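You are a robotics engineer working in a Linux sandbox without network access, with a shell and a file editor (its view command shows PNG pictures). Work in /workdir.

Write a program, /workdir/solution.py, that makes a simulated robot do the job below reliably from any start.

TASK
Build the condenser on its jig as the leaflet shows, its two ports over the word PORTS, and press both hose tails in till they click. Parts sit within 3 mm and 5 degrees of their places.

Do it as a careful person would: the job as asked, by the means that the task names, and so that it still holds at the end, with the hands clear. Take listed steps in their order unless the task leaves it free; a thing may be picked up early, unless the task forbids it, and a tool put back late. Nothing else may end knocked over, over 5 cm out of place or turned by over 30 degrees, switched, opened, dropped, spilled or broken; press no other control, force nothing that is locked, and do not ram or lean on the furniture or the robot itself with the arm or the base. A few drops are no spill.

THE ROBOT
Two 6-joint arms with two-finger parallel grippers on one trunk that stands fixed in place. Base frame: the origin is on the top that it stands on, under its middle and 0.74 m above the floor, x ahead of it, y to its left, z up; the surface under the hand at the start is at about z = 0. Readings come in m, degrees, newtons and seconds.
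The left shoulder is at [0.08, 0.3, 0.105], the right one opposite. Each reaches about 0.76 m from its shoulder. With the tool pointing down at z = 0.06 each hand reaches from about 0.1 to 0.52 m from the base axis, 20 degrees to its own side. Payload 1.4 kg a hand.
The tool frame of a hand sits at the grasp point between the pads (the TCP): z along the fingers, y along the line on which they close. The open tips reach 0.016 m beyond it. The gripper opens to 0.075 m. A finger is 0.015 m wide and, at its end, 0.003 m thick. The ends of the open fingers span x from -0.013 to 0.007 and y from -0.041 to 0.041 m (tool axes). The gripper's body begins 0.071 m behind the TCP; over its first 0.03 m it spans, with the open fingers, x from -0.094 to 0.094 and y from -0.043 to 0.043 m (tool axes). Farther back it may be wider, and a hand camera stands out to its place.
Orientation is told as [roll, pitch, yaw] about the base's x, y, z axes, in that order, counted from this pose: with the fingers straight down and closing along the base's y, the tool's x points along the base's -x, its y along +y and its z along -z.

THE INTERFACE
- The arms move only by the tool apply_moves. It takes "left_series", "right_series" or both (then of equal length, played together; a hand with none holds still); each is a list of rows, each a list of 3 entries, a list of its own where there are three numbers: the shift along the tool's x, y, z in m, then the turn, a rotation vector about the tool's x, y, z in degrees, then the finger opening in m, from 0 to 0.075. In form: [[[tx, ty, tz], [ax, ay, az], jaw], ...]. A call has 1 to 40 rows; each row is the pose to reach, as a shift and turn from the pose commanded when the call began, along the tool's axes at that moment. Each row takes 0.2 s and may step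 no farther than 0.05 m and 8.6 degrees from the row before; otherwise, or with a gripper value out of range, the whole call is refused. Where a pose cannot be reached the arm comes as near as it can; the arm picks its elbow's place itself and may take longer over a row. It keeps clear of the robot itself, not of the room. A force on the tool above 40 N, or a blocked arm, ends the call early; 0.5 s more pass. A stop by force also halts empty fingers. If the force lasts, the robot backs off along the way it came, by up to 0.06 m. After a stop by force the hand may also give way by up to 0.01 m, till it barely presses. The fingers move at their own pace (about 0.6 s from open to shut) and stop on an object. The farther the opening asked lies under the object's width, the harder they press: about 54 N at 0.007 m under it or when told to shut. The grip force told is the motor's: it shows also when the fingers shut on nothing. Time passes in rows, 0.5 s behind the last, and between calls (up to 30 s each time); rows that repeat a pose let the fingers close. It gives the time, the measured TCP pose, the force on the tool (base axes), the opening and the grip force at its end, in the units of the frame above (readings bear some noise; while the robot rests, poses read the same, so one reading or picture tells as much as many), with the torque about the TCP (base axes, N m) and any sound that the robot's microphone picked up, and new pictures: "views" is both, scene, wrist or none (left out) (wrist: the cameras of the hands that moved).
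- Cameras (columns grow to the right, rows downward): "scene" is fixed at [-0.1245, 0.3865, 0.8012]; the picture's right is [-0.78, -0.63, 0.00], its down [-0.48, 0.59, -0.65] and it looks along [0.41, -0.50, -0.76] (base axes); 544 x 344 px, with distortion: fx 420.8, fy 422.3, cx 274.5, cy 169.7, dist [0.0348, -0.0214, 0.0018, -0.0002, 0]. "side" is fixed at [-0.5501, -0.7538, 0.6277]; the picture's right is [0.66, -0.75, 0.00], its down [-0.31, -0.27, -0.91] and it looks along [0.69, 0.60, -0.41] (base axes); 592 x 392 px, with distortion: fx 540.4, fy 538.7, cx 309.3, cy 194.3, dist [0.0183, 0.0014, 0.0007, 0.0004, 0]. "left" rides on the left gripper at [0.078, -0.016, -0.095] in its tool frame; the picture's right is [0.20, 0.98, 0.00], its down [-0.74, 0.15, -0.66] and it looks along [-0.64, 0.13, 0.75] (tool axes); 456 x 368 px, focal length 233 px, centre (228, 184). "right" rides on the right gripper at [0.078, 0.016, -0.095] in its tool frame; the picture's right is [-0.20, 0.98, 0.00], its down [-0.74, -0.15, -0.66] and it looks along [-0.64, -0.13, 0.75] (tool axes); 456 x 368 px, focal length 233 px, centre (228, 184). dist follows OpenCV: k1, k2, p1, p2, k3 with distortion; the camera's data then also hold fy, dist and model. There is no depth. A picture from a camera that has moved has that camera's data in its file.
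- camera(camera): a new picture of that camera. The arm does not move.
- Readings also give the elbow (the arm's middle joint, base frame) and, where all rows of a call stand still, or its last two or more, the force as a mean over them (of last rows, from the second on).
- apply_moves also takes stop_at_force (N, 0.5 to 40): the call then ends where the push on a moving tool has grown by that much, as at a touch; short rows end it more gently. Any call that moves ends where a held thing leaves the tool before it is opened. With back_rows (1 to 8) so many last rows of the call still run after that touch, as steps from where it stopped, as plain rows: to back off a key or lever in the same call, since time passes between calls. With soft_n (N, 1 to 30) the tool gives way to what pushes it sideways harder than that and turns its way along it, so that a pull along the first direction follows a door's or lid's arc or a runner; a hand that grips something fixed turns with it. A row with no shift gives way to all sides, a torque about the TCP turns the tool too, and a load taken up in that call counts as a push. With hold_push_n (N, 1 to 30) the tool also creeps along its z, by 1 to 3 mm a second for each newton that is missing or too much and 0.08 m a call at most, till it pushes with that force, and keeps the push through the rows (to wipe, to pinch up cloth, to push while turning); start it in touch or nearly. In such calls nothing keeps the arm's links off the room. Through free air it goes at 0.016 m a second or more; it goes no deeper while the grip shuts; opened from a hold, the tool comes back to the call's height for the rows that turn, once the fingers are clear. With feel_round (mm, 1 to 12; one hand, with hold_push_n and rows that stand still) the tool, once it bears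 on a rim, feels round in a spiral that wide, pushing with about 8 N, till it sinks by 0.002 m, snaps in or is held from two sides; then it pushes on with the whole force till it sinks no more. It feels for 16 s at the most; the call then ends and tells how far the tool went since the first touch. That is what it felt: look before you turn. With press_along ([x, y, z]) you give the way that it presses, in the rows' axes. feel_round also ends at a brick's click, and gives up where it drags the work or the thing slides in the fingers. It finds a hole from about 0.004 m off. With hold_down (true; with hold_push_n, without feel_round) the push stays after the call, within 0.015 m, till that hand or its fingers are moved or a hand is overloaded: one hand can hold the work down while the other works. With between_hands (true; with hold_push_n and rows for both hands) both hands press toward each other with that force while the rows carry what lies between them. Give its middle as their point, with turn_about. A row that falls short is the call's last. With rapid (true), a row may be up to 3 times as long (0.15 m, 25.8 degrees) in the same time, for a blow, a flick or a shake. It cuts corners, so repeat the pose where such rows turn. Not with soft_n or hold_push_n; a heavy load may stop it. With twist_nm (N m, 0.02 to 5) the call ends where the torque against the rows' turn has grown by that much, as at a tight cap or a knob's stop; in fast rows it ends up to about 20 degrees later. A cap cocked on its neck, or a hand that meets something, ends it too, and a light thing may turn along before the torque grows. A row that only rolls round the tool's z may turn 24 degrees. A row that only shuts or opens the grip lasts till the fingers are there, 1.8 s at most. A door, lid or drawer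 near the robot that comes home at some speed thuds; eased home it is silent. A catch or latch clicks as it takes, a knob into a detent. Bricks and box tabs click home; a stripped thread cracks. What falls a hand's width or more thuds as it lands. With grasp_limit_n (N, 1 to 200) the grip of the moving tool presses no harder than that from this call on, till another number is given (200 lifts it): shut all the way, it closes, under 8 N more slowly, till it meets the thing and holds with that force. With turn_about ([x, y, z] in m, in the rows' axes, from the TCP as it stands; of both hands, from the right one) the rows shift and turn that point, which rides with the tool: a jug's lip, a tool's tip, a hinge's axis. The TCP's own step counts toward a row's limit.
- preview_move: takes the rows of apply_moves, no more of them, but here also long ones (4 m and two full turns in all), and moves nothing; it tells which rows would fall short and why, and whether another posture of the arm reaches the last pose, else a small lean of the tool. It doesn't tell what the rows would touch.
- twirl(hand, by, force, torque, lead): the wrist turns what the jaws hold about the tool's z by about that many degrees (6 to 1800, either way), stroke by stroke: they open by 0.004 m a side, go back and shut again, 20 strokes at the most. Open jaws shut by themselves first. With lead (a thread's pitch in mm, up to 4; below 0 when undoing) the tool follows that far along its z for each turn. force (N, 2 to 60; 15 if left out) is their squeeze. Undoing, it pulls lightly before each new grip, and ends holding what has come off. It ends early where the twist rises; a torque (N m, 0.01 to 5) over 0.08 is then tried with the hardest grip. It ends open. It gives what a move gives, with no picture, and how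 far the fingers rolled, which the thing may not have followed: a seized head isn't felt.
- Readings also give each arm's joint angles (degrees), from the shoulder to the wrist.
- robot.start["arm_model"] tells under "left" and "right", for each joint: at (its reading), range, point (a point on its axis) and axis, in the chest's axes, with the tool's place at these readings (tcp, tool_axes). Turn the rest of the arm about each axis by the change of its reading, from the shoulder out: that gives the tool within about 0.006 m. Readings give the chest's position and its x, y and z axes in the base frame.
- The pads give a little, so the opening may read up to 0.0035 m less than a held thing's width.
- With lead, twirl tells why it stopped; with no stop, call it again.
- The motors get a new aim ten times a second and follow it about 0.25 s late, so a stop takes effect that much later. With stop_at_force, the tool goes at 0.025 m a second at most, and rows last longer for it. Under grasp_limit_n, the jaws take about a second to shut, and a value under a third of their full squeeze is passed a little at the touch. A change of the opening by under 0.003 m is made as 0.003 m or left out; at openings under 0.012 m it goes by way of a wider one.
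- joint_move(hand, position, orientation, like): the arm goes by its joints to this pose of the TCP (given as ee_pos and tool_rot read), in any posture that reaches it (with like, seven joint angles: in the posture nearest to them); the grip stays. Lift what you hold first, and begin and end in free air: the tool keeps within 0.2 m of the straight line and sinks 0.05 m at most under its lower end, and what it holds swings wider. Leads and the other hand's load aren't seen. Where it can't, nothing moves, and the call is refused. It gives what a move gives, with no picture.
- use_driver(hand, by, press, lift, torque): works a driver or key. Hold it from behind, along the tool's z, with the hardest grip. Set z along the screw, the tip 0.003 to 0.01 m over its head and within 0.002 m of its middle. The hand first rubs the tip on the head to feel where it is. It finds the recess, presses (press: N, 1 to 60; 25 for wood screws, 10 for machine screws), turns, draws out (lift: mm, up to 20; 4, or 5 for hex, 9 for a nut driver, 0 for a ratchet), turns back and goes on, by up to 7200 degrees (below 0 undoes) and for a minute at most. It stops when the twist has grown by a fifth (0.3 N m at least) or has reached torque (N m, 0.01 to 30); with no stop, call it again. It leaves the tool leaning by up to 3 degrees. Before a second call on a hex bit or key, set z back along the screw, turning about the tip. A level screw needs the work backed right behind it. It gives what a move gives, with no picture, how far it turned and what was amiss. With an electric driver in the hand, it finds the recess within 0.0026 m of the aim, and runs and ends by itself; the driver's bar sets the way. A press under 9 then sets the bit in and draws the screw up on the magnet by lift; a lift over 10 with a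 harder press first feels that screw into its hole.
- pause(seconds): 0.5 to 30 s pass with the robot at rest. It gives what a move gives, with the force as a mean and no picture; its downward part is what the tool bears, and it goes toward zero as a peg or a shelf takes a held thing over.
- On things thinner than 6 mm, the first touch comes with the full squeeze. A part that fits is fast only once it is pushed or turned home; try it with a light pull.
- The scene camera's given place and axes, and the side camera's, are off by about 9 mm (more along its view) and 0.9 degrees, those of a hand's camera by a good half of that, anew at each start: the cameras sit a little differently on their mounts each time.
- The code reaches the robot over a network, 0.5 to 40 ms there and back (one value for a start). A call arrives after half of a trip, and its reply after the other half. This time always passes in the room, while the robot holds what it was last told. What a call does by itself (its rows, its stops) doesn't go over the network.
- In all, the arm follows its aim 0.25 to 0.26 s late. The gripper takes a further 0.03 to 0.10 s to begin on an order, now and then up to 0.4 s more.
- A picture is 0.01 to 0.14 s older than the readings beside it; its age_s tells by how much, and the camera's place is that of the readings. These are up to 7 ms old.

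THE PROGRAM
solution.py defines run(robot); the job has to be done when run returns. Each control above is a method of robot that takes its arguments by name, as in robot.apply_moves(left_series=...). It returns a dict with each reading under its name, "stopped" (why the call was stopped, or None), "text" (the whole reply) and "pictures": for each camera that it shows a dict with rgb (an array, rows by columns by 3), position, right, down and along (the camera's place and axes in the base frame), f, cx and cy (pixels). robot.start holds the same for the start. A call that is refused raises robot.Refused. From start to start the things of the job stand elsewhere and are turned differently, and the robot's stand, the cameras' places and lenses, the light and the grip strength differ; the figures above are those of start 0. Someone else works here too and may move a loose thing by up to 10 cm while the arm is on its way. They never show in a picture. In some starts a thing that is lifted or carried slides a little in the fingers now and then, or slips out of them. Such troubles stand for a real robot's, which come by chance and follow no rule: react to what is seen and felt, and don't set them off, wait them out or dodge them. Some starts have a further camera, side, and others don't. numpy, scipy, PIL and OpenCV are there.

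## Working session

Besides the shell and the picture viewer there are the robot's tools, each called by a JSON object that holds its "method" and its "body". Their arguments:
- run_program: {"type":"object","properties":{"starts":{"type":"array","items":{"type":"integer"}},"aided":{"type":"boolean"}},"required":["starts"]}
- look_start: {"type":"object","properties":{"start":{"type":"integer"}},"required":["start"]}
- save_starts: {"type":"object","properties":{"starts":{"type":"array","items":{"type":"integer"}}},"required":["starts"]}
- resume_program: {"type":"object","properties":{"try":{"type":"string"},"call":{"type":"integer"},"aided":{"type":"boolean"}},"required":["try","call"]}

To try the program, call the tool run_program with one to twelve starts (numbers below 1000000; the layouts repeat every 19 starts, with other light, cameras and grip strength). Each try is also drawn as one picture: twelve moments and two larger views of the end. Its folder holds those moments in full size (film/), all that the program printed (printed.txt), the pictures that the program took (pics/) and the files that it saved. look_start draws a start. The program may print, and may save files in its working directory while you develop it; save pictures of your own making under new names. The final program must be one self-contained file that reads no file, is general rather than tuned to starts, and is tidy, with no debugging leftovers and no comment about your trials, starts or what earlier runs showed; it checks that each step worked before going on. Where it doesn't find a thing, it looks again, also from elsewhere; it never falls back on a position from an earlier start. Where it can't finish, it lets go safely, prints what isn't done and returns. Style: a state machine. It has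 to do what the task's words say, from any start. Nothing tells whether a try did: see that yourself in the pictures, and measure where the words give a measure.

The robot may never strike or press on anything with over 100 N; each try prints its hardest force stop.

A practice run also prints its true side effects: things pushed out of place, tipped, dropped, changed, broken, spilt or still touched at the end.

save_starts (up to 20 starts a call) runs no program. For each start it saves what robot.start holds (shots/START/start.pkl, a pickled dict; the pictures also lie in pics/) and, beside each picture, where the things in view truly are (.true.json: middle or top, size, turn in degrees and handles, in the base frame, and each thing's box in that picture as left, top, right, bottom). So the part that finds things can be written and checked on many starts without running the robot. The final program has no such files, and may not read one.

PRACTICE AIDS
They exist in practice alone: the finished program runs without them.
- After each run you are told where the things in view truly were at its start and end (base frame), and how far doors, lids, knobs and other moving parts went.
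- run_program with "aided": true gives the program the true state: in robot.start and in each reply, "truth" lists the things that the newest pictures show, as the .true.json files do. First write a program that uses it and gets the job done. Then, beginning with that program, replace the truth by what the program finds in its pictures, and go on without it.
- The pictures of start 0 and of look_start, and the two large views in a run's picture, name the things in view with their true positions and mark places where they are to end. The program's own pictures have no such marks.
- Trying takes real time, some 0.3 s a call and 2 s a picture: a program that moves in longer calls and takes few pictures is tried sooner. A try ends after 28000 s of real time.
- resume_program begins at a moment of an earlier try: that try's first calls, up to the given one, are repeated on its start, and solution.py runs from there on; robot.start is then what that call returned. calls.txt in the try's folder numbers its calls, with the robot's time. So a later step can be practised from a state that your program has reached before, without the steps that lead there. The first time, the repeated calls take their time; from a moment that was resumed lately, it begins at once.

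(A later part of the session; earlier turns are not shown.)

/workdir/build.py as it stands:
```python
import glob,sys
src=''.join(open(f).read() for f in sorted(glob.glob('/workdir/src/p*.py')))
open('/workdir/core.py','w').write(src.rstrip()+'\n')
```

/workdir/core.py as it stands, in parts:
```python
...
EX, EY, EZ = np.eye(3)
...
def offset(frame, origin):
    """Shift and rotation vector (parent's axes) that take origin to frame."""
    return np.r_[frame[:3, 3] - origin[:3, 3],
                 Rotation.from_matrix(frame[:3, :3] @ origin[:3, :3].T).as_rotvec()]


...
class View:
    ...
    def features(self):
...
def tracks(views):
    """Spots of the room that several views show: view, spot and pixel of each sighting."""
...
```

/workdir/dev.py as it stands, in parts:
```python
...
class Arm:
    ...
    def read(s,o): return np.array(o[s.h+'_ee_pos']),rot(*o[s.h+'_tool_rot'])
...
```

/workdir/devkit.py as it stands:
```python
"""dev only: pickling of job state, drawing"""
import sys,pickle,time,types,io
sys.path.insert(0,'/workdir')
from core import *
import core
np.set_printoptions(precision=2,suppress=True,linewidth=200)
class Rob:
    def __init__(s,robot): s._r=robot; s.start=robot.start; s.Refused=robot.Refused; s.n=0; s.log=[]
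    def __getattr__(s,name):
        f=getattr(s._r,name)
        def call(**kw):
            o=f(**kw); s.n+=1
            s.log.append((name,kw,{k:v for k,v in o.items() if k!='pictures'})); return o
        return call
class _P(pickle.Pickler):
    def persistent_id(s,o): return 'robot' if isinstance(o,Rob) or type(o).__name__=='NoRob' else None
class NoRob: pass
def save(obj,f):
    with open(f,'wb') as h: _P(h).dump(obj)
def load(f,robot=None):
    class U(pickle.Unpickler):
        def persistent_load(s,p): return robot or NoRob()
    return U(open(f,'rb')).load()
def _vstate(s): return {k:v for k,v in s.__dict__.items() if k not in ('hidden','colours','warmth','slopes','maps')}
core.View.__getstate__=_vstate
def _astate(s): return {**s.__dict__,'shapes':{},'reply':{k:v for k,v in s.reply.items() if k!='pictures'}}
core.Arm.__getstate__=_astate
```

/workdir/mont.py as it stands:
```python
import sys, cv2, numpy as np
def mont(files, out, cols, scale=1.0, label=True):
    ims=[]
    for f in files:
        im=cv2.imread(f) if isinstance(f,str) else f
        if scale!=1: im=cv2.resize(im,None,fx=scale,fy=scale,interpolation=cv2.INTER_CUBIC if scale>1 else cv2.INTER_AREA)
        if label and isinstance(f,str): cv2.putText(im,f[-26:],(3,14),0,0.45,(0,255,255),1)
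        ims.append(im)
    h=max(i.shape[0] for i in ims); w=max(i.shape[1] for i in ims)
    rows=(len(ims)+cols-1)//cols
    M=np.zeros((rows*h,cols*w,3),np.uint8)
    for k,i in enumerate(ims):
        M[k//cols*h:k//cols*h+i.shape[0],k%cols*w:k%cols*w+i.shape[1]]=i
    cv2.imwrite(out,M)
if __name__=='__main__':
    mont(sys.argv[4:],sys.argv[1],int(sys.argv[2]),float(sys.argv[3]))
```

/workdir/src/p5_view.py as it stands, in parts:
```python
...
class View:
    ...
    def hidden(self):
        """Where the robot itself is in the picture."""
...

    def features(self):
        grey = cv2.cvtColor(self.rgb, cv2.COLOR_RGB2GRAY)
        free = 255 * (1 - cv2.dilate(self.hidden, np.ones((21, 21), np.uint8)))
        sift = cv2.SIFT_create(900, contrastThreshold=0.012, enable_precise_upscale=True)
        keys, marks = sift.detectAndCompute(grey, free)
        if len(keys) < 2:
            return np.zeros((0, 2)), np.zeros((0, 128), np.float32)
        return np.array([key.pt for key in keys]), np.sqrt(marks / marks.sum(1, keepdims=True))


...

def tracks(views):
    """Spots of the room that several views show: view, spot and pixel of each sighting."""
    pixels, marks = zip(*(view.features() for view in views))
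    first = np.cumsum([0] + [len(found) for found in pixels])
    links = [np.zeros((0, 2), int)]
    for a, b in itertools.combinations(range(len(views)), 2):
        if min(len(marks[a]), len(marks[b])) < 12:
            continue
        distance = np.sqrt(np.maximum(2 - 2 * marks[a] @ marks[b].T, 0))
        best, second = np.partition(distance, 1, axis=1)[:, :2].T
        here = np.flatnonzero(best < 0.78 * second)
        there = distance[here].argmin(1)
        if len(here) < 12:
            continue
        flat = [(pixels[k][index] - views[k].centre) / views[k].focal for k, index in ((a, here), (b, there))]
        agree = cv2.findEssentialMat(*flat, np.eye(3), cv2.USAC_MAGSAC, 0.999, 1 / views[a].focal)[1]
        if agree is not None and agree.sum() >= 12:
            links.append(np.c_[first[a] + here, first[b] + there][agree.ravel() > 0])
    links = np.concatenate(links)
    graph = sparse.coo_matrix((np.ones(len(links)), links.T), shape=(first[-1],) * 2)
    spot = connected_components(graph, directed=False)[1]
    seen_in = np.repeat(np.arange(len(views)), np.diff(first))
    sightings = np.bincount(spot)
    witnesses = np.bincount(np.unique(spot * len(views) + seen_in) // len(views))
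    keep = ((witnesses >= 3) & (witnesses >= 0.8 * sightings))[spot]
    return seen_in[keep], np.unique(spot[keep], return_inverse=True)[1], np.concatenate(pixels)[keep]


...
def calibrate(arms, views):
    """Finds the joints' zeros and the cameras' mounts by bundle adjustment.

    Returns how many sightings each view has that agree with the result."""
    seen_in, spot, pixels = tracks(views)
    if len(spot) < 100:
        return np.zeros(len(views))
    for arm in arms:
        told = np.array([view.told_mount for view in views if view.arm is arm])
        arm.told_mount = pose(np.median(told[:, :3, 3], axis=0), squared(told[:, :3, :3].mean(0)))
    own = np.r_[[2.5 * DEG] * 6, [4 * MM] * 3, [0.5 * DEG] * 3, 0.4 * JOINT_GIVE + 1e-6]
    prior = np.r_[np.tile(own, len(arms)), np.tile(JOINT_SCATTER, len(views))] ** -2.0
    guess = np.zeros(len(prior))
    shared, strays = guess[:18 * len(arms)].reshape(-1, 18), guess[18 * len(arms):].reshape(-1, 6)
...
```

{"method": "run_program", "body": {"starts": [0,3,12,15]}}

```text
start 0: the program ran to its end; ended at 140 s after 62 calls; force stops 0; side effects: none; picture: runs/007_start0/film.png
truly, at the start (base frame, m): vapour tube middle [0.326, 0.166, 0.076], turned -77.0 degrees; vapour tube middle [0.337, 0.119, 0.076], turned -77.0 degrees; vapour tube middle [0.348, 0.072, 0.076], turned -77.0 degrees; vapour tube middle [0.359, 0.026, 0.076], turned -77.0 degrees; drilled collar middle [0.373, -0.068, 0.016], turned 119.0 degrees; drilled collar middle [0.098, 0.101, 0.016], turned -172.0 degrees; water jacket middle [0.286, -0.241, 0.053], turned -86.0 degrees; copper cone middle [0.106, -0.096, 0.033], turned 105.0 degrees; brass hose tail middle [0.154, -0.169, 0.01], turned 27.0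 degrees; brass hose tail middle [0.165, -0.301, 0.01], turned -33.0 degrees; peg board middle [0.342, 0.096, 0.021], turned -77.0 degrees; leaflet middle [0.551, -0.027, 0.133], turned -90.0 degrees
truly, at the end (base frame, m): vapour tube middle [0.326, 0.166, 0.076], turned -77.0 degrees; vapour tube middle [0.337, 0.119, 0.076], turned -77.0 degrees; vapour tube middle [0.348, 0.072, 0.076], turned -77.0 degrees; vapour tube middle [0.359, 0.026, 0.076], turned -77.0 degrees; drilled collar middle [0.373, -0.068, 0.016], turned 119.0 degrees; drilled collar middle [0.098, 0.101, 0.016], turned -172.0 degrees; water jacket middle [0.286, -0.241, 0.053], turned -86.0 degrees; copper cone middle [0.106, -0.096, 0.033], turned 105.0 degrees; brass hose tail middle [0.154, -0.169, 0.01], turned 27.0 degrees; brass hose tail middle [0.165, -0.301, 0.01], turned -33.0 degrees; peg board middle [0.342, 0.096, 0.021], turned -77.0 degrees; leaflet middle [0.551, -0.027, 0.133], turned -90.0 degrees
right 1 0.07; [ 0.22  0.38 -0.42 -0.26 -0.05  0.25] [ 0.08 -0.02  0.03  0.02  0.04  0.08]
right 2 0.61; [ 0.43 -0.91  0.71 -0.44  0.74  0.07] [-0.01 -0.05  0.1  -0.07 -0.01 -0.06]
right 2 0.26; [ 0.48  0.27 -0.7   1.11 -0.02  0.09] [ 0.01 -0.   -0.03  0.1   0.06 -0.  ]
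right 1 0.03; [-0.49 -0.07  0.31 -0.34 -0.41  0.24] [0. 0. 0. 0. 0. 0.]
right 1 0.02; [ 0.16 -0.52  0.64 -0.51 -0.24  0.49] [-0.01  0.02 -0.04  0.01 -0.   -0.01]
right 1 0.01; [-0.2  -0.56  0.79 -0.19 -0.13  0.48] [ 0.03  0.02 -0.03  0.    0.02  0.03]
right 2 0.09; [ 0.25  0.61 -0.39 -0.26 -0.47  0.17] [0.04 0.03 0.01 0.21 0.08 0.06]
right 2 0.08; [-0.39  0.73 -0.68  0.86  0.46 -0.6 ] [-0.05  0.01 -0.01  0.04 -0.11 -0.11]
right 1 0.02; [-11.7  -0.3   1.   -2.5  -8.2  -8.4] [-0.1  0.   0.   0.  -0.1 -0.1]
right 1 0.01; [ 0.68  0.37 -0.66  0.57 -0.4   0.76] [-0.01  0.11 -0.04  0.07 -0.01  0.09]
right 1 0.02; [ 0.34 -0.23  0.52  0.21  0.63 -0.2 ] [-0.02  0.02 -0.01  0.   -0.   -0.02]
right 1 0.02; [-0.23  0.13 -0.71  0.51 -0.36 -0.45] [ 0.09 -0.03  0.07 -0.05  0.05  0.08]
left 1 0.03; [-0.01  0.22 -0.37 -0.42 -0.37 -0.22] [ 0.16 -0.02  0.03  0.14  0.02  0.31]
left 2 0.59; [-0.03 -0.37 -0.07  0.5   0.35 -0.29] [-0.01 -0.01  0.06 -0.05 -0.   -0.01]
left 2 0.38; [ 0.17  0.41 -0.92  1.27 -0.13 -0.01] [ 0.02 -0.01  0.03 -0.04  0.02  0.02]
left 1 0.03; [-0.53  0.06  0.2  -0.24 -0.4   0.18] [ 0.01  0.02 -0.01 -0.01  0.01  0.01]
left 1 0.02; [ 0.2  -0.29 -0.01  0.32 -0.03  0.3 ] [-0.01  0.04 -0.08  0.04 -0.   -0.01]
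left 1 0.01; [-0.39 -0.57  0.39  0.34 -0.56  0.28] [ 0.02  0.02 -0.05  0.03  0.01  0.02]
left 2 0.07; [ 0.37  0.59 -0.52 -0.2  -0.77  0.37] [-0.01  0.09 -0.07  0.11  0.02  0.08]
left 2 0.09; [-0.07  0.57 -0.91  0.8   0.4   0.05] [ 0.04  0.01 -0.01 -0.05 -0.32  0.14]
left 1 0.01; [2.93 0.82 0.07 0.33 1.5  1.61] [ 0.39  0.08 -0.04  0.06  0.69  0.17]
left 1 0.01; [-0.11 -0.41 -0.38 -0.2   0.45 -0.7 ] [-0.24  0.06 -0.   -0.08 -0.4  -0.61]
left 1 0.01; [ 0.6  -0.37  0.58  0.32  0.65  0.04] [0. 0. 0. 0. 0. 0.]
left 1 0.02; [-0.37 -0.13 -0.21  1.01 -0.37 -0.26] [ 0.02  0.02 -0.02  0.    0.01  0.02]
[40. 25. 32. 18. 48. 30.  0. 39. 68. 13.  0. 63. 51. 54. 50. 36. 88. 40.  5. 81.  5. 33.  7. 72.] 8.757281488
[-1.4   0.33 -0.44  0.66  1.    0.28] [-7.04 -2.99  5.16 -0.31  0.54  0.08] [0.   0.05 0.05 0.17 0.45 0.1 ]
[ 1.72 -0.43 -0.41 -4.03 -1.24 -1.85] [ 5.23  0.43 -9.26  0.31 -0.39  0.04] [0.   0.07 0.04 0.15 0.96 0.1 ]
wall 1798356315.654789 1798356476.6365836

start 3: the program ran to its end; ended at 137 s after 62 calls; force stops 0; side effects: none; picture: runs/007_start3/film.png
truly, at the start (base frame, m): vapour tube middle [0.426, 0.138, 0.076], turned -73.0 degrees; vapour tube middle [0.441, 0.092, 0.076], turned -73.0 degrees; vapour tube middle [0.455, 0.046, 0.076], turned -73.0 degrees; vapour tube middle [0.469, 0.001, 0.076], turned -73.0 degrees; drilled collar middle [0.181, -0.091, 0.016], turned -143.0 degrees; drilled collar middle [0.327, 0.176, 0.016], turned 79.0 degrees; water jacket middle [0.412, -0.306, 0.053], turned -28.0 degrees; copper cone middle [0.579, -0.504, 0.033], turned 34.0 degrees; brass hose tail middle [0.227, -0.202, 0.01], turned 31.0 degrees; brass hose tail middle [0.317, -0.411, 0.01], turned 12.0 degrees; peg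 board middle [0.448, 0.069, 0.021], turned -73.0 degrees; leaflet middle [0.649, -0.173, 0.133], turned -85.0 degrees
truly, at the end (base frame, m): vapour tube middle [0.426, 0.138, 0.076], turned -73.0 degrees; vapour tube middle [0.441, 0.092, 0.076], turned -73.0 degrees; vapour tube middle [0.455, 0.046, 0.076], turned -73.0 degrees; vapour tube middle [0.469, 0.001, 0.076], turned -73.0 degrees; drilled collar middle [0.181, -0.091, 0.016], turned -143.0 degrees; drilled collar middle [0.327, 0.176, 0.016], turned 79.0 degrees; water jacket middle [0.412, -0.306, 0.053], turned -28.0 degrees; copper cone middle [0.579, -0.504, 0.033], turned 34.0 degrees; brass hose tail middle [0.227, -0.202, 0.01], turned 31.0 degrees; brass hose tail middle [0.317, -0.411, 0.01], turned 12.0 degrees; leaflet middle [0.649, -0.173, 0.133], turned -85.0 degrees; peg board middle [0.448, 0.069, 0.021], turned -73.0 degrees
right 1 0.08; [-1.43  0.27 -0.36 -0.6  -0.79 -1.65] [-0.12 -0.02  0.01 -0.05 -0.11 -0.2 ]
right 2 0.63; [ 0.25 -0.33  0.16  0.03  0.6  -0.27] [ 0.01 -0.17  0.28 -0.25  0.04  0.11]
right 2 0.24; [ 0.24  0.17 -0.32  0.51 -0.33 -0.14] [-0.04  0.02 -0.    0.   -0.03 -0.04]
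right 1 0.03; [-0.25  0.02  0.47 -0.64 -0.33  0.71] [0. 0. 0. 0. 0. 0.]
right 1 0.02; [ 0.08 -0.41  0.48 -0.46 -0.3   0.25] [ 0.02 -0.1   0.14 -0.13  0.07  0.06]
right 1 0.01; [ 0.01 -0.61  0.88 -0.17 -0.1   0.35] [ 0.02  0.02 -0.05  0.03  0.01  0.02]
right 2 0.12; [ 0.38  0.82 -0.63  0.05 -0.76  0.44] [-0.12 -0.24  0.18 -0.18 -0.01 -0.26]
right 2 0.09; [-0.22  0.71 -0.63  0.68  0.47 -0.16] [0. 0. 0. 0. 0. 0.]
right 1 0.02; [-0.5  0.1  0.5 -0.3 -0.3 -0.5] [-0.14 -0.08 -0.05  0.21  0.02  0.03]
right 1 0.01; [ 1.04  0.19 -0.4   0.65 -0.2   1.36] [0.01 0.04 0.04 0.02 0.13 0.1 ]
right 1 0.02; [ 0.43 -0.31  0.82 -0.08  0.56  0.01] [-0.03  0.28 -0.05  0.03 -0.    0.08]
right 1 0.02; [-0.15 -1.09  1.62 -0.56 -0.43 -0.34] [0. 0. 0. 0. 0. 0.]
left 1 0.03; [-0.44  0.24 -0.36 -0.58 -0.43 -0.22] [ 0.08 -0.01 -0.    0.04  0.04  0.08]
left 2 0.74; [ 0.3   0.45 -1.92  1.22  0.66 -0.08] [ 0.   -0.07  0.15 -0.21  0.04  0.09]
left 2 0.27; [ 0.46  0.43 -0.69  0.95 -0.04  0.08] [-0.    0.    0.02 -0.02  0.   -0.  ]
left 1 0.02; [-0.43 -0.36  0.66 -0.48 -0.19  0.32] [ 0.    0.   -0.03  0.02  0.    0.  ]
left 1 0.02; [ 0.19 -0.32  0.41 -0.44 -0.01  0.46] [ 0.    0.01 -0.04  0.03  0.    0.  ]
left 1 0.01; [-0.14  0.1  -0.52  0.37 -0.05  0.54] [ 0.09  0.01 -0.05  0.01  0.13 -0.04]
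left 2 0.08; [ 0.19  0.67 -0.47 -0.45 -0.6   0.03] [-0.01  0.04  0.01  0.07  0.02  0.08]
left 2 0.08; [-0.26  0.66 -0.75  0.91  0.29 -0.18] [ 0.   -0.    0.02 -0.02  0.    0.  ]
left 1 0.02; [2.6 0.5 0.2 0.2 1.5 1.9] [ 0.2  0.   0.1 -0.1  0.   0.2]
left 1 0.01; [ 0.79  0.23 -0.49  0.88 -0.36  0.88] [ 0.04 -0.02  0.02  0.04  0.01  0.05]
left 1 0.02; [ 0.38 -0.24  0.21  0.13  0.46 -0.11] [ 0.    0.01 -0.03  0.02  0.    0.  ]
left 1 0.01; [-0.56 -0.11 -0.47  0.56 -0.73 -0.64] [-0.05 -0.05  0.07 -0.04 -0.16 -0.08]
[ 36.   7.  66.  16.  39.  22.  20.  26.  89.  91.   0.  93.  71.  77.  13.  65. 100.  82.   0.  90.  48.  14.   8.  57.] 7.901552473
[-0.88 -0.2  -0.12  1.72  0.24  1.43] [-2.14  5.27  1.1   0.37 -0.04 -0.13] [0.   0.08 0.05 0.18 0.77 0.1 ]
[ 1.21  0.21 -0.47 -1.99 -0.72  1.31] [ 3.92  0.92 -5.61  0.09 -0.19 -0.1 ] [0.   0.07 0.05 0.16 0.57 0.1 ]
wall 1798356315.979412 1798356465.1109173

start 12: the program ran to its end; ended at 139 s after 62 calls; force stops 0; side effects: none; picture: runs/007_start12/film.png
truly, at the start (base frame, m): vapour tube middle [0.384, 0.172, 0.076], turned -65.0 degrees; vapour tube middle [0.404, 0.129, 0.076], turned -65.0 degrees; vapour tube middle [0.424, 0.085, 0.076], turned -65.0 degrees; vapour tube middle [0.444, 0.042, 0.076], turned -65.0 degrees; drilled collar middle [0.167, 0.048, 0.016], turned 22.0 degrees; drilled collar middle [0.24, 0.298, 0.016], turned 0.0 degrees; water jacket middle [0.42, -0.235, 0.053], turned -72.0 degrees; copper cone middle [0.298, -0.347, 0.033], turned -98.0 degrees; brass hose tail middle [0.087, -0.076, 0.01], turned 21.0 degrees; brass hose tail middle [0.28, -0.164, 0.01], turned -6.0 degrees; peg board middle [0.414, 0.107, 0.021], turned -65.0 degrees; leaflet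 middle [0.599, -0.05, 0.133], turned -90.0 degrees
truly, at the end (base frame, m): vapour tube middle [0.424, 0.085, 0.076], turned -65.0 degrees; vapour tube middle [0.444, 0.042, 0.076], turned -65.0 degrees; drilled collar middle [0.167, 0.048, 0.016], turned 22.0 degrees; drilled collar middle [0.24, 0.298, 0.016], turned 0.0 degrees; water jacket middle [0.42, -0.235, 0.053], turned -72.0 degrees; copper cone middle [0.298, -0.347, 0.033], turned -98.0 degrees; brass hose tail middle [0.087, -0.076, 0.01], turned 21.0 degrees; brass hose tail middle [0.28, -0.164, 0.01], turned -6.0 degrees; peg board middle [0.414, 0.107, 0.021], turned -65.0 degrees; leaflet middle [0.599, -0.05, 0.133], turned -90.0 degrees
1 0.06; [ 0.09  0.14 -0.36 -0.45 -0.08 -0.05] [0. 0. 0. 0. 0. 0.]
right 2 0.59; [ 0.25 -0.71  1.16 -0.57  0.47 -0.38] [-0.01  0.09 -0.04 -0.   -0.    0.02]
right 2 0.23; [ 0.18  0.62 -0.56  0.71 -0.49 -0.13] [-0.12 -0.09  0.17 -0.14  0.06  0.07]
right 1 0.02; [-0.36 -0.14  0.57 -0.61 -0.31  0.46] [ 0.    0.   -0.03  0.02  0.    0.  ]
right 1 0.01; [ 0.28 -0.62  0.79 -0.47 -0.22  0.21] [-0.02  0.02 -0.06  0.04 -0.01 -0.02]
right 1 0.01; [-0.4  -1.21  1.81 -0.49 -0.37  0.33] [ 0.02 -0.    0.   -0.01  0.01  0.02]
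right 2 0.11; [ 0.27  0.57 -0.3  -0.43 -0.61  0.14] [ 0.   -0.03  0.06  0.02  0.03 -0.04]
right 2 0.09; [-0.21  0.72 -0.55  0.37  0.2  -0.41] [ 0.05 -0.    0.03 -0.04  0.04  0.03]
right 1 0.02; [-5.1 -0.1  0.8 -1.8 -3.9 -4.1] [ 0.18 -0.07  0.08  0.07  0.18  0.09]
right 1 0.01; [ 2.01  0.14 -0.35  0.87  0.13  2.19] [0.24 0.02 0.05 0.16 0.18 0.27]
right 1 0.02; [ 0.22 -0.81  0.98  0.16  0.5  -0.53] [-0.02  0.02 -0.04  0.03 -0.   -0.02]
right 1 0.02; [-0.08 -0.59  0.58 -0.21 -0.27 -0.18] [ 0.01  0.    0.03 -0.03  0.    0.01]
left 1 0.04; [-0.02  0.38 -0.55 -0.27 -0.38  0.03] [ 0.09 -0.03  0.18  0.08 -0.01  0.14]
left 2 0.69; [ 0.25 -0.16 -0.38  0.27  0.63 -0.18] [-0.    0.13 -0.16  0.03 -0.   -0.  ]
left 2 0.22; [ 0.26  0.73 -0.61  0.63 -0.46 -0.34] [-0.01  0.07 -0.11  0.19 -0.04 -0.12]
left 1 0.03; [-0.17  0.35  0.45 -0.32 -0.38  0.41] [ 0.    0.   -0.03  0.02  0.    0.  ]
left 1 0.02; [ 0.35 -0.65  0.75 -0.36 -0.35  0.35] [-0.01 -0.02  0.06 -0.03 -0.01 -0.01]
left 1 0.01; [-0.12 -1.22  1.9  -0.69 -0.49  0.5 ] [ 0.03  0.04 -0.08  0.04  0.02  0.03]
left 2 0.08; [ 0.18  0.34 -0.01 -0.52 -0.52  0.16] [-0.02 -0.12  0.13 -0.17 -0.02 -0.13]
left 2 0.08; [-0.15  0.74 -0.8   0.78  0.71 -0.19] [ 0.01 -0.02  0.02  0.    0.01  0.01]
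left 1 0.02; [5.4 0.7 0.  0.5 2.8 4.1] [ 0.09  0.07 -0.11  0.    0.16 -0.03]
left 1 0.01; [-0.54 -0.11 -0.73  0.29 -1.03 -0.82] [-0.26 -0.06  0.2  -0.1   0.06 -0.25]
left 1 0.01; [ 0.42 -0.57  0.61 -0.16  0.67 -0.04] [-0.02  0.02 -0.04  0.03 -0.   -0.02]
left 1 0.02; [-0.28 -0.23  0.1  -0.11 -0.7  -0.5 ] [-0.01  0.01 -0.04  0.04 -0.06 -0.09]
[ 31.  51.  59.   8.  67.  18.   6.  63.  86.  31.  14. 104.  27.  51.  23.  19.  71.  50.   4.  60.  45.  11.   5.  56.] 10.717709681999999
[-0.34 -0.04  0.23  1.52 -0.38 -0.25] [-1.94 -0.29  0.74 -0.66  0.2  -0.01] [0.   0.08 0.05 0.16 0.64 0.1 ]
[-0.58  0.27  0.18  1.3  -2.97  1.55] [10.81 -2.28 -6.63 -0.11  0.2  -0.03] [0.   0.08 0.05 0.11 0.79 0.1 ]
wall 1798356316.4931853 1798356469.2388334

start 15: the program ran to its end; ended at 138 s after 62 calls; force stops 0; side effects: none; picture: runs/007_start15/film.png
truly, at the start (base frame, m): vapour tube middle [0.358, 0.14, 0.076], turned -79.0 degrees; vapour tube middle [0.367, 0.093, 0.076], turned -79.0 degrees; vapour tube middle [0.376, 0.046, 0.076], turned -79.0 degrees; vapour tube middle [0.385, -0.001, 0.076], turned -79.0 degrees; drilled collar middle [0.195, -0.121, 0.016], turned -60.0 degrees; drilled collar middle [0.54, 0.053, 0.016], turned 105.0 degrees; water jacket middle [0.369, -0.299, 0.053], turned -67.0 degrees; copper cone middle [0.231, -0.246, 0.033], turned -71.0 degrees; brass hose tail middle [0.284, -0.309, 0.01], turned -7.0 degrees; brass hose tail middle [0.146, -0.371, 0.01], turned -22.0 degrees; leaflet middle [0.608, -0.284, 0.133], turned -106.0 degrees; peg board middle [0.371, 0.069, 0.021], turned -79.0 degrees
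truly, at the end (base frame, m): vapour tube middle [0.358, 0.14, 0.076], turned -79.0 degrees; vapour tube middle [0.367, 0.093, 0.076], turned -79.0 degrees; vapour tube middle [0.376, 0.046, 0.076], turned -79.0 degrees; vapour tube middle [0.385, -0.001, 0.076], turned -79.0 degrees; drilled collar middle [0.195, -0.121, 0.016], turned -60.0 degrees; drilled collar middle [0.54, 0.053, 0.016], turned 105.0 degrees; water jacket middle [0.369, -0.299, 0.053], turned -67.0 degrees; copper cone middle [0.231, -0.246, 0.033], turned -71.0 degrees; brass hose tail middle [0.284, -0.309, 0.01], turned -7.0 degrees; brass hose tail middle [0.146, -0.371, 0.01], turned -22.0 degrees; leaflet middle [0.608, -0.284, 0.133], turned -106.0 degrees; peg board middle [0.371, 0.069, 0.021], turned -79.0 degrees
right 1 0.06; [-0.82  0.22 -0.56 -0.35 -0.79 -0.92] [0. 0. 0. 0. 0. 0.]
right 2 0.62; [ 0.3  -0.76  0.66 -0.28  0.78 -0.09] [-0.01  0.02  0.   -0.01 -0.   -0.01]
right 2 0.25; [ 0.39  0.35 -0.61  0.78 -0.12  0.13] [-0.03  0.1  -0.15  0.22 -0.05 -0.13]
right 1 0.03; [-0.27 -0.01  0.31 -0.16 -0.37  0.47] [0. 0. 0. 0. 0. 0.]
right 1 0.02; [ 0.38 -0.76  0.93 -0.57 -0.17  0.23] [-0.02  0.02 -0.06  0.04 -0.01 -0.02]
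right 1 0.01; [-0.15 -0.25  0.13  0.35 -0.36  0.5 ] [ 0.02 -0.    0.   -0.01  0.01  0.02]
right 2 0.09; [ 0.2   0.58 -0.32 -0.31 -0.62  0.31] [-0.01  0.09 -0.1   0.13  0.02  0.08]
right 2 0.09; [-0.09  0.68 -0.65  0.71  0.61 -0.29] [ 0.01 -0.02  0.02  0.    0.01  0.01]
right 1 0.02; [-2.47  0.24  0.5  -0.8  -1.93 -1.94] [ 0.    0.02 -0.03  0.01  0.    0.  ]
right 1 0.01; [-0.01 -0.05 -0.55  0.02 -0.46  0.21] [0. 0. 0. 0. 0. 0.]
right 1 0.02; [ 0.26 -0.41  0.55  0.02  0.42 -0.34] [-0.02  0.02 -0.01  0.   -0.   -0.02]
right 1 0.02; [-0.26 -0.64  0.85 -0.04 -0.51 -0.37] [ 0.   -0.02  0.06 -0.04  0.    0.  ]
left 1 0.03; [-0.29  0.41 -0.46 -0.47 -0.37 -0.54] [ 0.01 -0.02  0.    0.02  0.    0.01]
left 2 0.59; [ 0.27 -0.78  0.67 -0.3   0.67 -0.06] [-0.01 -0.07  0.1  -0.1   0.03  0.11]
left 2 0.27; [ 0.28  0.56 -0.59  0.53 -0.28 -0.3 ] [0. 0. 0. 0. 0. 0.]
left 1 0.02; [-0.08 -0.24  0.82 -0.74 -0.15  0.54] [0. 0. 0. 0. 0. 0.]
left 1 0.02; [ 0.38 -0.59  0.59 -0.46 -0.25  0.28] [-0.02  0.02 -0.06  0.04 -0.01 -0.02]
left 1 0.01; [-0.39 -0.83  0.9  -0.4  -0.54  0.32] [ 0.02 -0.    0.   -0.01  0.01  0.02]
left 2 0.08; [ 0.26  0.54 -0.26 -0.51 -0.79 -0.03] [-0.02 -0.01  0.04 -0.04  0.   -0.02]
left 2 0.08; [-0.25  0.58 -0.83  1.09  0.21 -0.38] [-0.   -0.    0.02 -0.02  0.    0.  ]
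left 1 0.02; [-4.1 -0.2  0.7 -1.3 -3.1 -3.2] [0. 0. 0. 0. 0. 0.]
left 1 0.01; [-0.27 -0.26 -0.38 -0.66 -0.74 -0.54] [0. 0. 0. 0. 0. 0.]
left 1 0.01; [ 0.29 -0.34  0.54  0.41  0.51 -0.27] [-0.    0.04 -0.05  0.02 -0.   -0.  ]
left 1 0.02; [-0.43 -0.19  0.01  0.03 -0.47 -0.26] [ 0.01  0.03 -0.04  0.01  0.    0.01]
[22.  0. 58. 22. 34. 29. 24. 36. 66. 82. 11. 60. 29. 26. 26. 24. 32. 42.  0. 42. 29.  7.  8. 32.] 6.565754665
[ 0.71 -0.4   0.03 -1.32 -1.44  0.58] [ 3.49 -8.54 -1.25  0.05  0.4   0.32] [0.   0.08 0.05 0.17 0.56 0.1 ]
[-0.22  0.1  -0.14  1.14  1.79 -0.78] [ 8.45 -7.09 -1.89  0.21 -0.09  0.23] [0.   0.07 0.05 0.19 0.58 0.1 ]
wall 1798356316.3102493 1798356469.6059983
```

```bash
cd /workdir && cat > t4.py <<'E'
from devkit import *
from mont import mont
arms,views,log=load(f'runs/007_start{sys.argv[1]}/survey.pkl')
si,sp,px=tracks(views)
ims=[]
for k,v in enumerate(views):
    im=v.rgb[...,::-1].copy()
    cs,_=cv2.findContours(v.hidden,cv2.RETR_LIST,cv2.CHAIN_APPROX_SIMPLE); cv2.drawContours(im,cs,-1,(255,0,0),1)
    for p in v.features()[0]: cv2.circle(im,tuple(p.round().astype(int)),1,(0,0,255),-1)
    for p in px[si==k]: cv2.circle(im,tuple(p.round().astype(int)),2,(0,255,0),-1)
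    ims.append(im)
mont(ims,'v/a.png',6,0.72)
E
python3 t4.py 0
```

```text
(no output)
```

View /workdir/v/a.png

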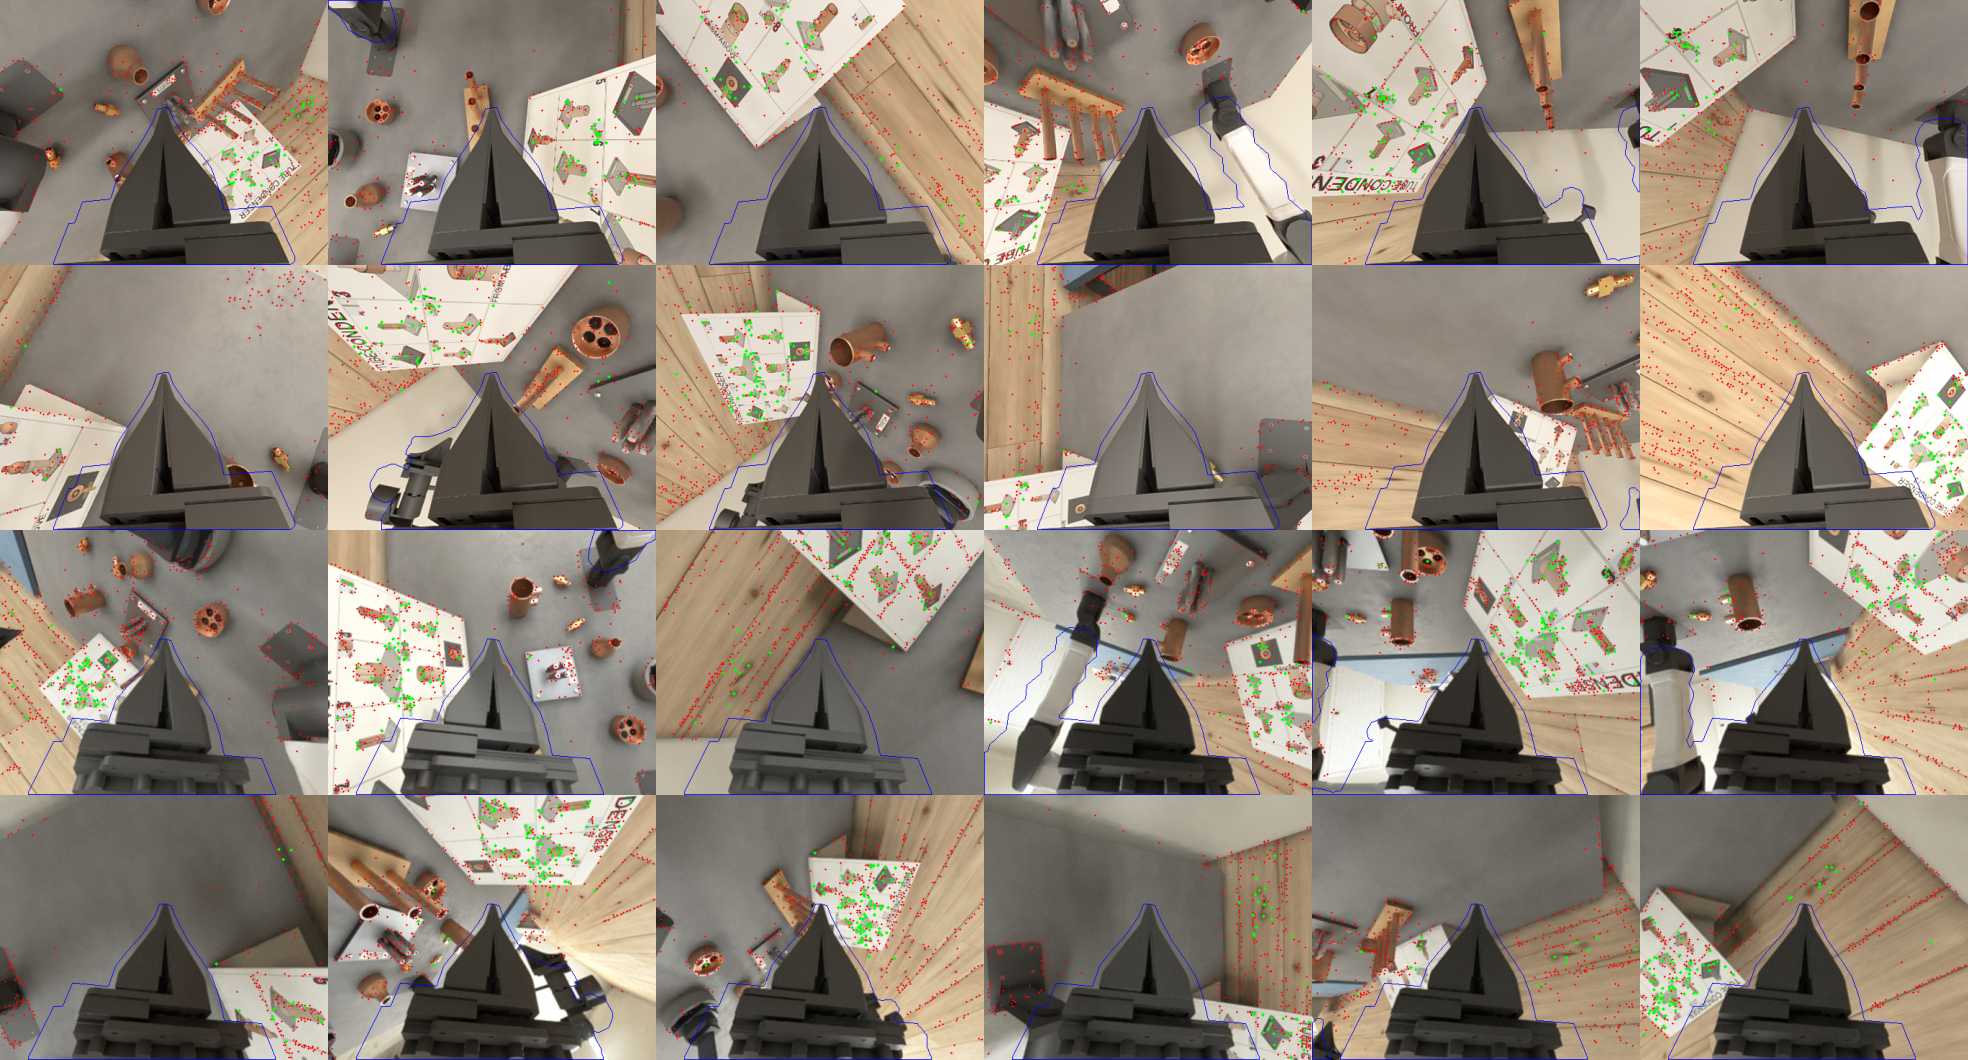

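```bash
cd /workdir && python3 - <<'E'
p='src/p5_view.py'; s=open(p).read()
a=s.index("    def features(self):"); b=s.index("BALL = ")
s=s[:a]+'''    def features(self, plane, size):
        """Pixels and descriptors of spots, found in the picture as laid flat on a plane."""
        local = self.eye[:3, :3].T @ (plane - np.outer(self.eye[:3, 3], EZ))
        lens = np.c_[self.focal * np.eye(3, 2), np.r_[self.centre, 1]] @ local
        grid = np.dstack([*np.meshgrid(*map(np.arange, size)), np.ones(size[::-1])]) @ lens.T
        spots = (grid[..., :2] / np.maximum(grid[..., 2:], 1e-3)).astype(np.float32)
        grey = np.sqrt(self.rgb.mean(2, dtype=np.float32))
        grey = cv2.remap(grey, spots, None, cv2.INTER_CUBIC, borderMode=cv2.BORDER_REPLICATE)
        free = 1 - cv2.dilate(np.pad(self.hidden[1:-1, 1:-1], 1, constant_values=1), np.ones((11, 11), np.uint8))
        free = cv2.remap(free, spots, None, cv2.INTER_NEAREST) * (grid[..., 2] > 0.05)
        grey = grey - cv2.GaussianBlur(grey, (0, 0), 12)
        grey = grey / np.sqrt(cv2.GaussianBlur(grey ** 2, (0, 0), 12) + 0.1 ** 2)
        sift = cv2.SIFT_create(700, contrastThreshold=0.03, enable_precise_upscale=True)
        grey = np.clip(128 + 35 * grey, 0, 255).astype(np.uint8)
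        keys = {key.pt: cv2.KeyPoint(*key.pt, key.size, 0, 0, key.octave) for key in sift.detect(grey, free)}
        keys, marks = sift.compute(grey, list(keys.values()))
        if len(keys) < 2:
            return np.zeros((0, 2)), np.zeros((0, 128), np.float32)
        pixels = np.array([key.pt + (1,) for key in keys]) @ lens.T
        return pixels[:, :2] / pixels[:, 2:], np.sqrt(marks / marks.sum(1, keepdims=True))


# Planes that the room's textures roughly lie in: a step to the right, a step down, the corner.
PLANES = [(np.array([(0, -0.0016, 0), (-0.0003, 0, -0.0016), (0.66, 0.5, 0.45)]).T, (700, 310)),
          (np.array([(0, -0.002, 0), (-0.002, 0, 0), (0.78, 0.6, 0)]).T, (640, 420))]
'''+s[b:]
s=s.replace("def tracks(views):","def tracks(views, plane):").replace("view.features() for view","view.features(*plane) for view")
s=s.replace("    seen_in, spot, pixels = tracks(views)\n","""    walls, table = (tracks(views, plane) for plane in PLANES)
    table[1][:] += len(np.unique(walls[1]))
    seen_in, spot, pixels = map(np.concatenate, zip(walls, table))
""")
open(p,'w').write(s)
E
python3 build.py; cat > t4.py <<'E'
from devkit import *
from mont import mont
arms,views,log=load(f'runs/007_start{sys.argv[1]}/survey.pkl')
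ims=[v.rgb[...,::-1].copy() for v in views]
for pl,col in zip(PLANES,[(0,255,0),(255,0,255)]):
    t=time.time(); si,sp,px=tracks(views,pl); print(time.time()-t,np.bincount(si))
    for k,v in enumerate(views):
        for p in v.features(*pl)[0]: cv2.circle(ims[k],tuple(p.round().astype(int)),1,(0,0,255),-1)
        for p in px[si==k]: cv2.circle(ims[k],tuple(p.round().astype(int)),2,col,-1)
mont(ims,'v/a.png',6,0.72)
t=time.time(); print(calibrate(arms,views),time.time()-t)
for a in arms: print(np.degrees(a.zero),offset(a.mount,a.told_mount)*np.r_[[1000]*3,[57.3]*3],np.degrees(a.give))
print(np.degrees([v.stray for v in views]).std(0))
E
python3 t4.py 0
```

```text
5.197625398635864 [ 85  41  36  62  99  40   7  96 119  15  29  81  35  51  37  32  80  47   0  72  54  17   5  32]
4.662396430969238 [ 0  0  4  0  7  4  1  8  0  0  0  1  0  8  9  0 27 22  1 25  2  1  0  2]
[66. 34. 29. 42. 87. 25.  5. 89. 98.  7. 23. 77. 25. 53. 28. 24. 84. 55.  0. 82.  8. 12.  3. 25.] 9.309714317321777
[-1.61  0.23 -0.42  0.83  0.87  0.13] [-7.69 -2.92  6.39 -0.27  0.56  0.07] [0.   0.07 0.05 0.14 0.48 0.1 ]
[ 1.86 -0.39 -0.29 -4.11 -1.18 -1.9 ] [ 5.5   0.86 -8.91  0.36 -0.41  0.02] [0.   0.06 0.04 0.19 1.03 0.1 ]
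[0.15 0.04 0.04 0.03 0.04 0.02]
```

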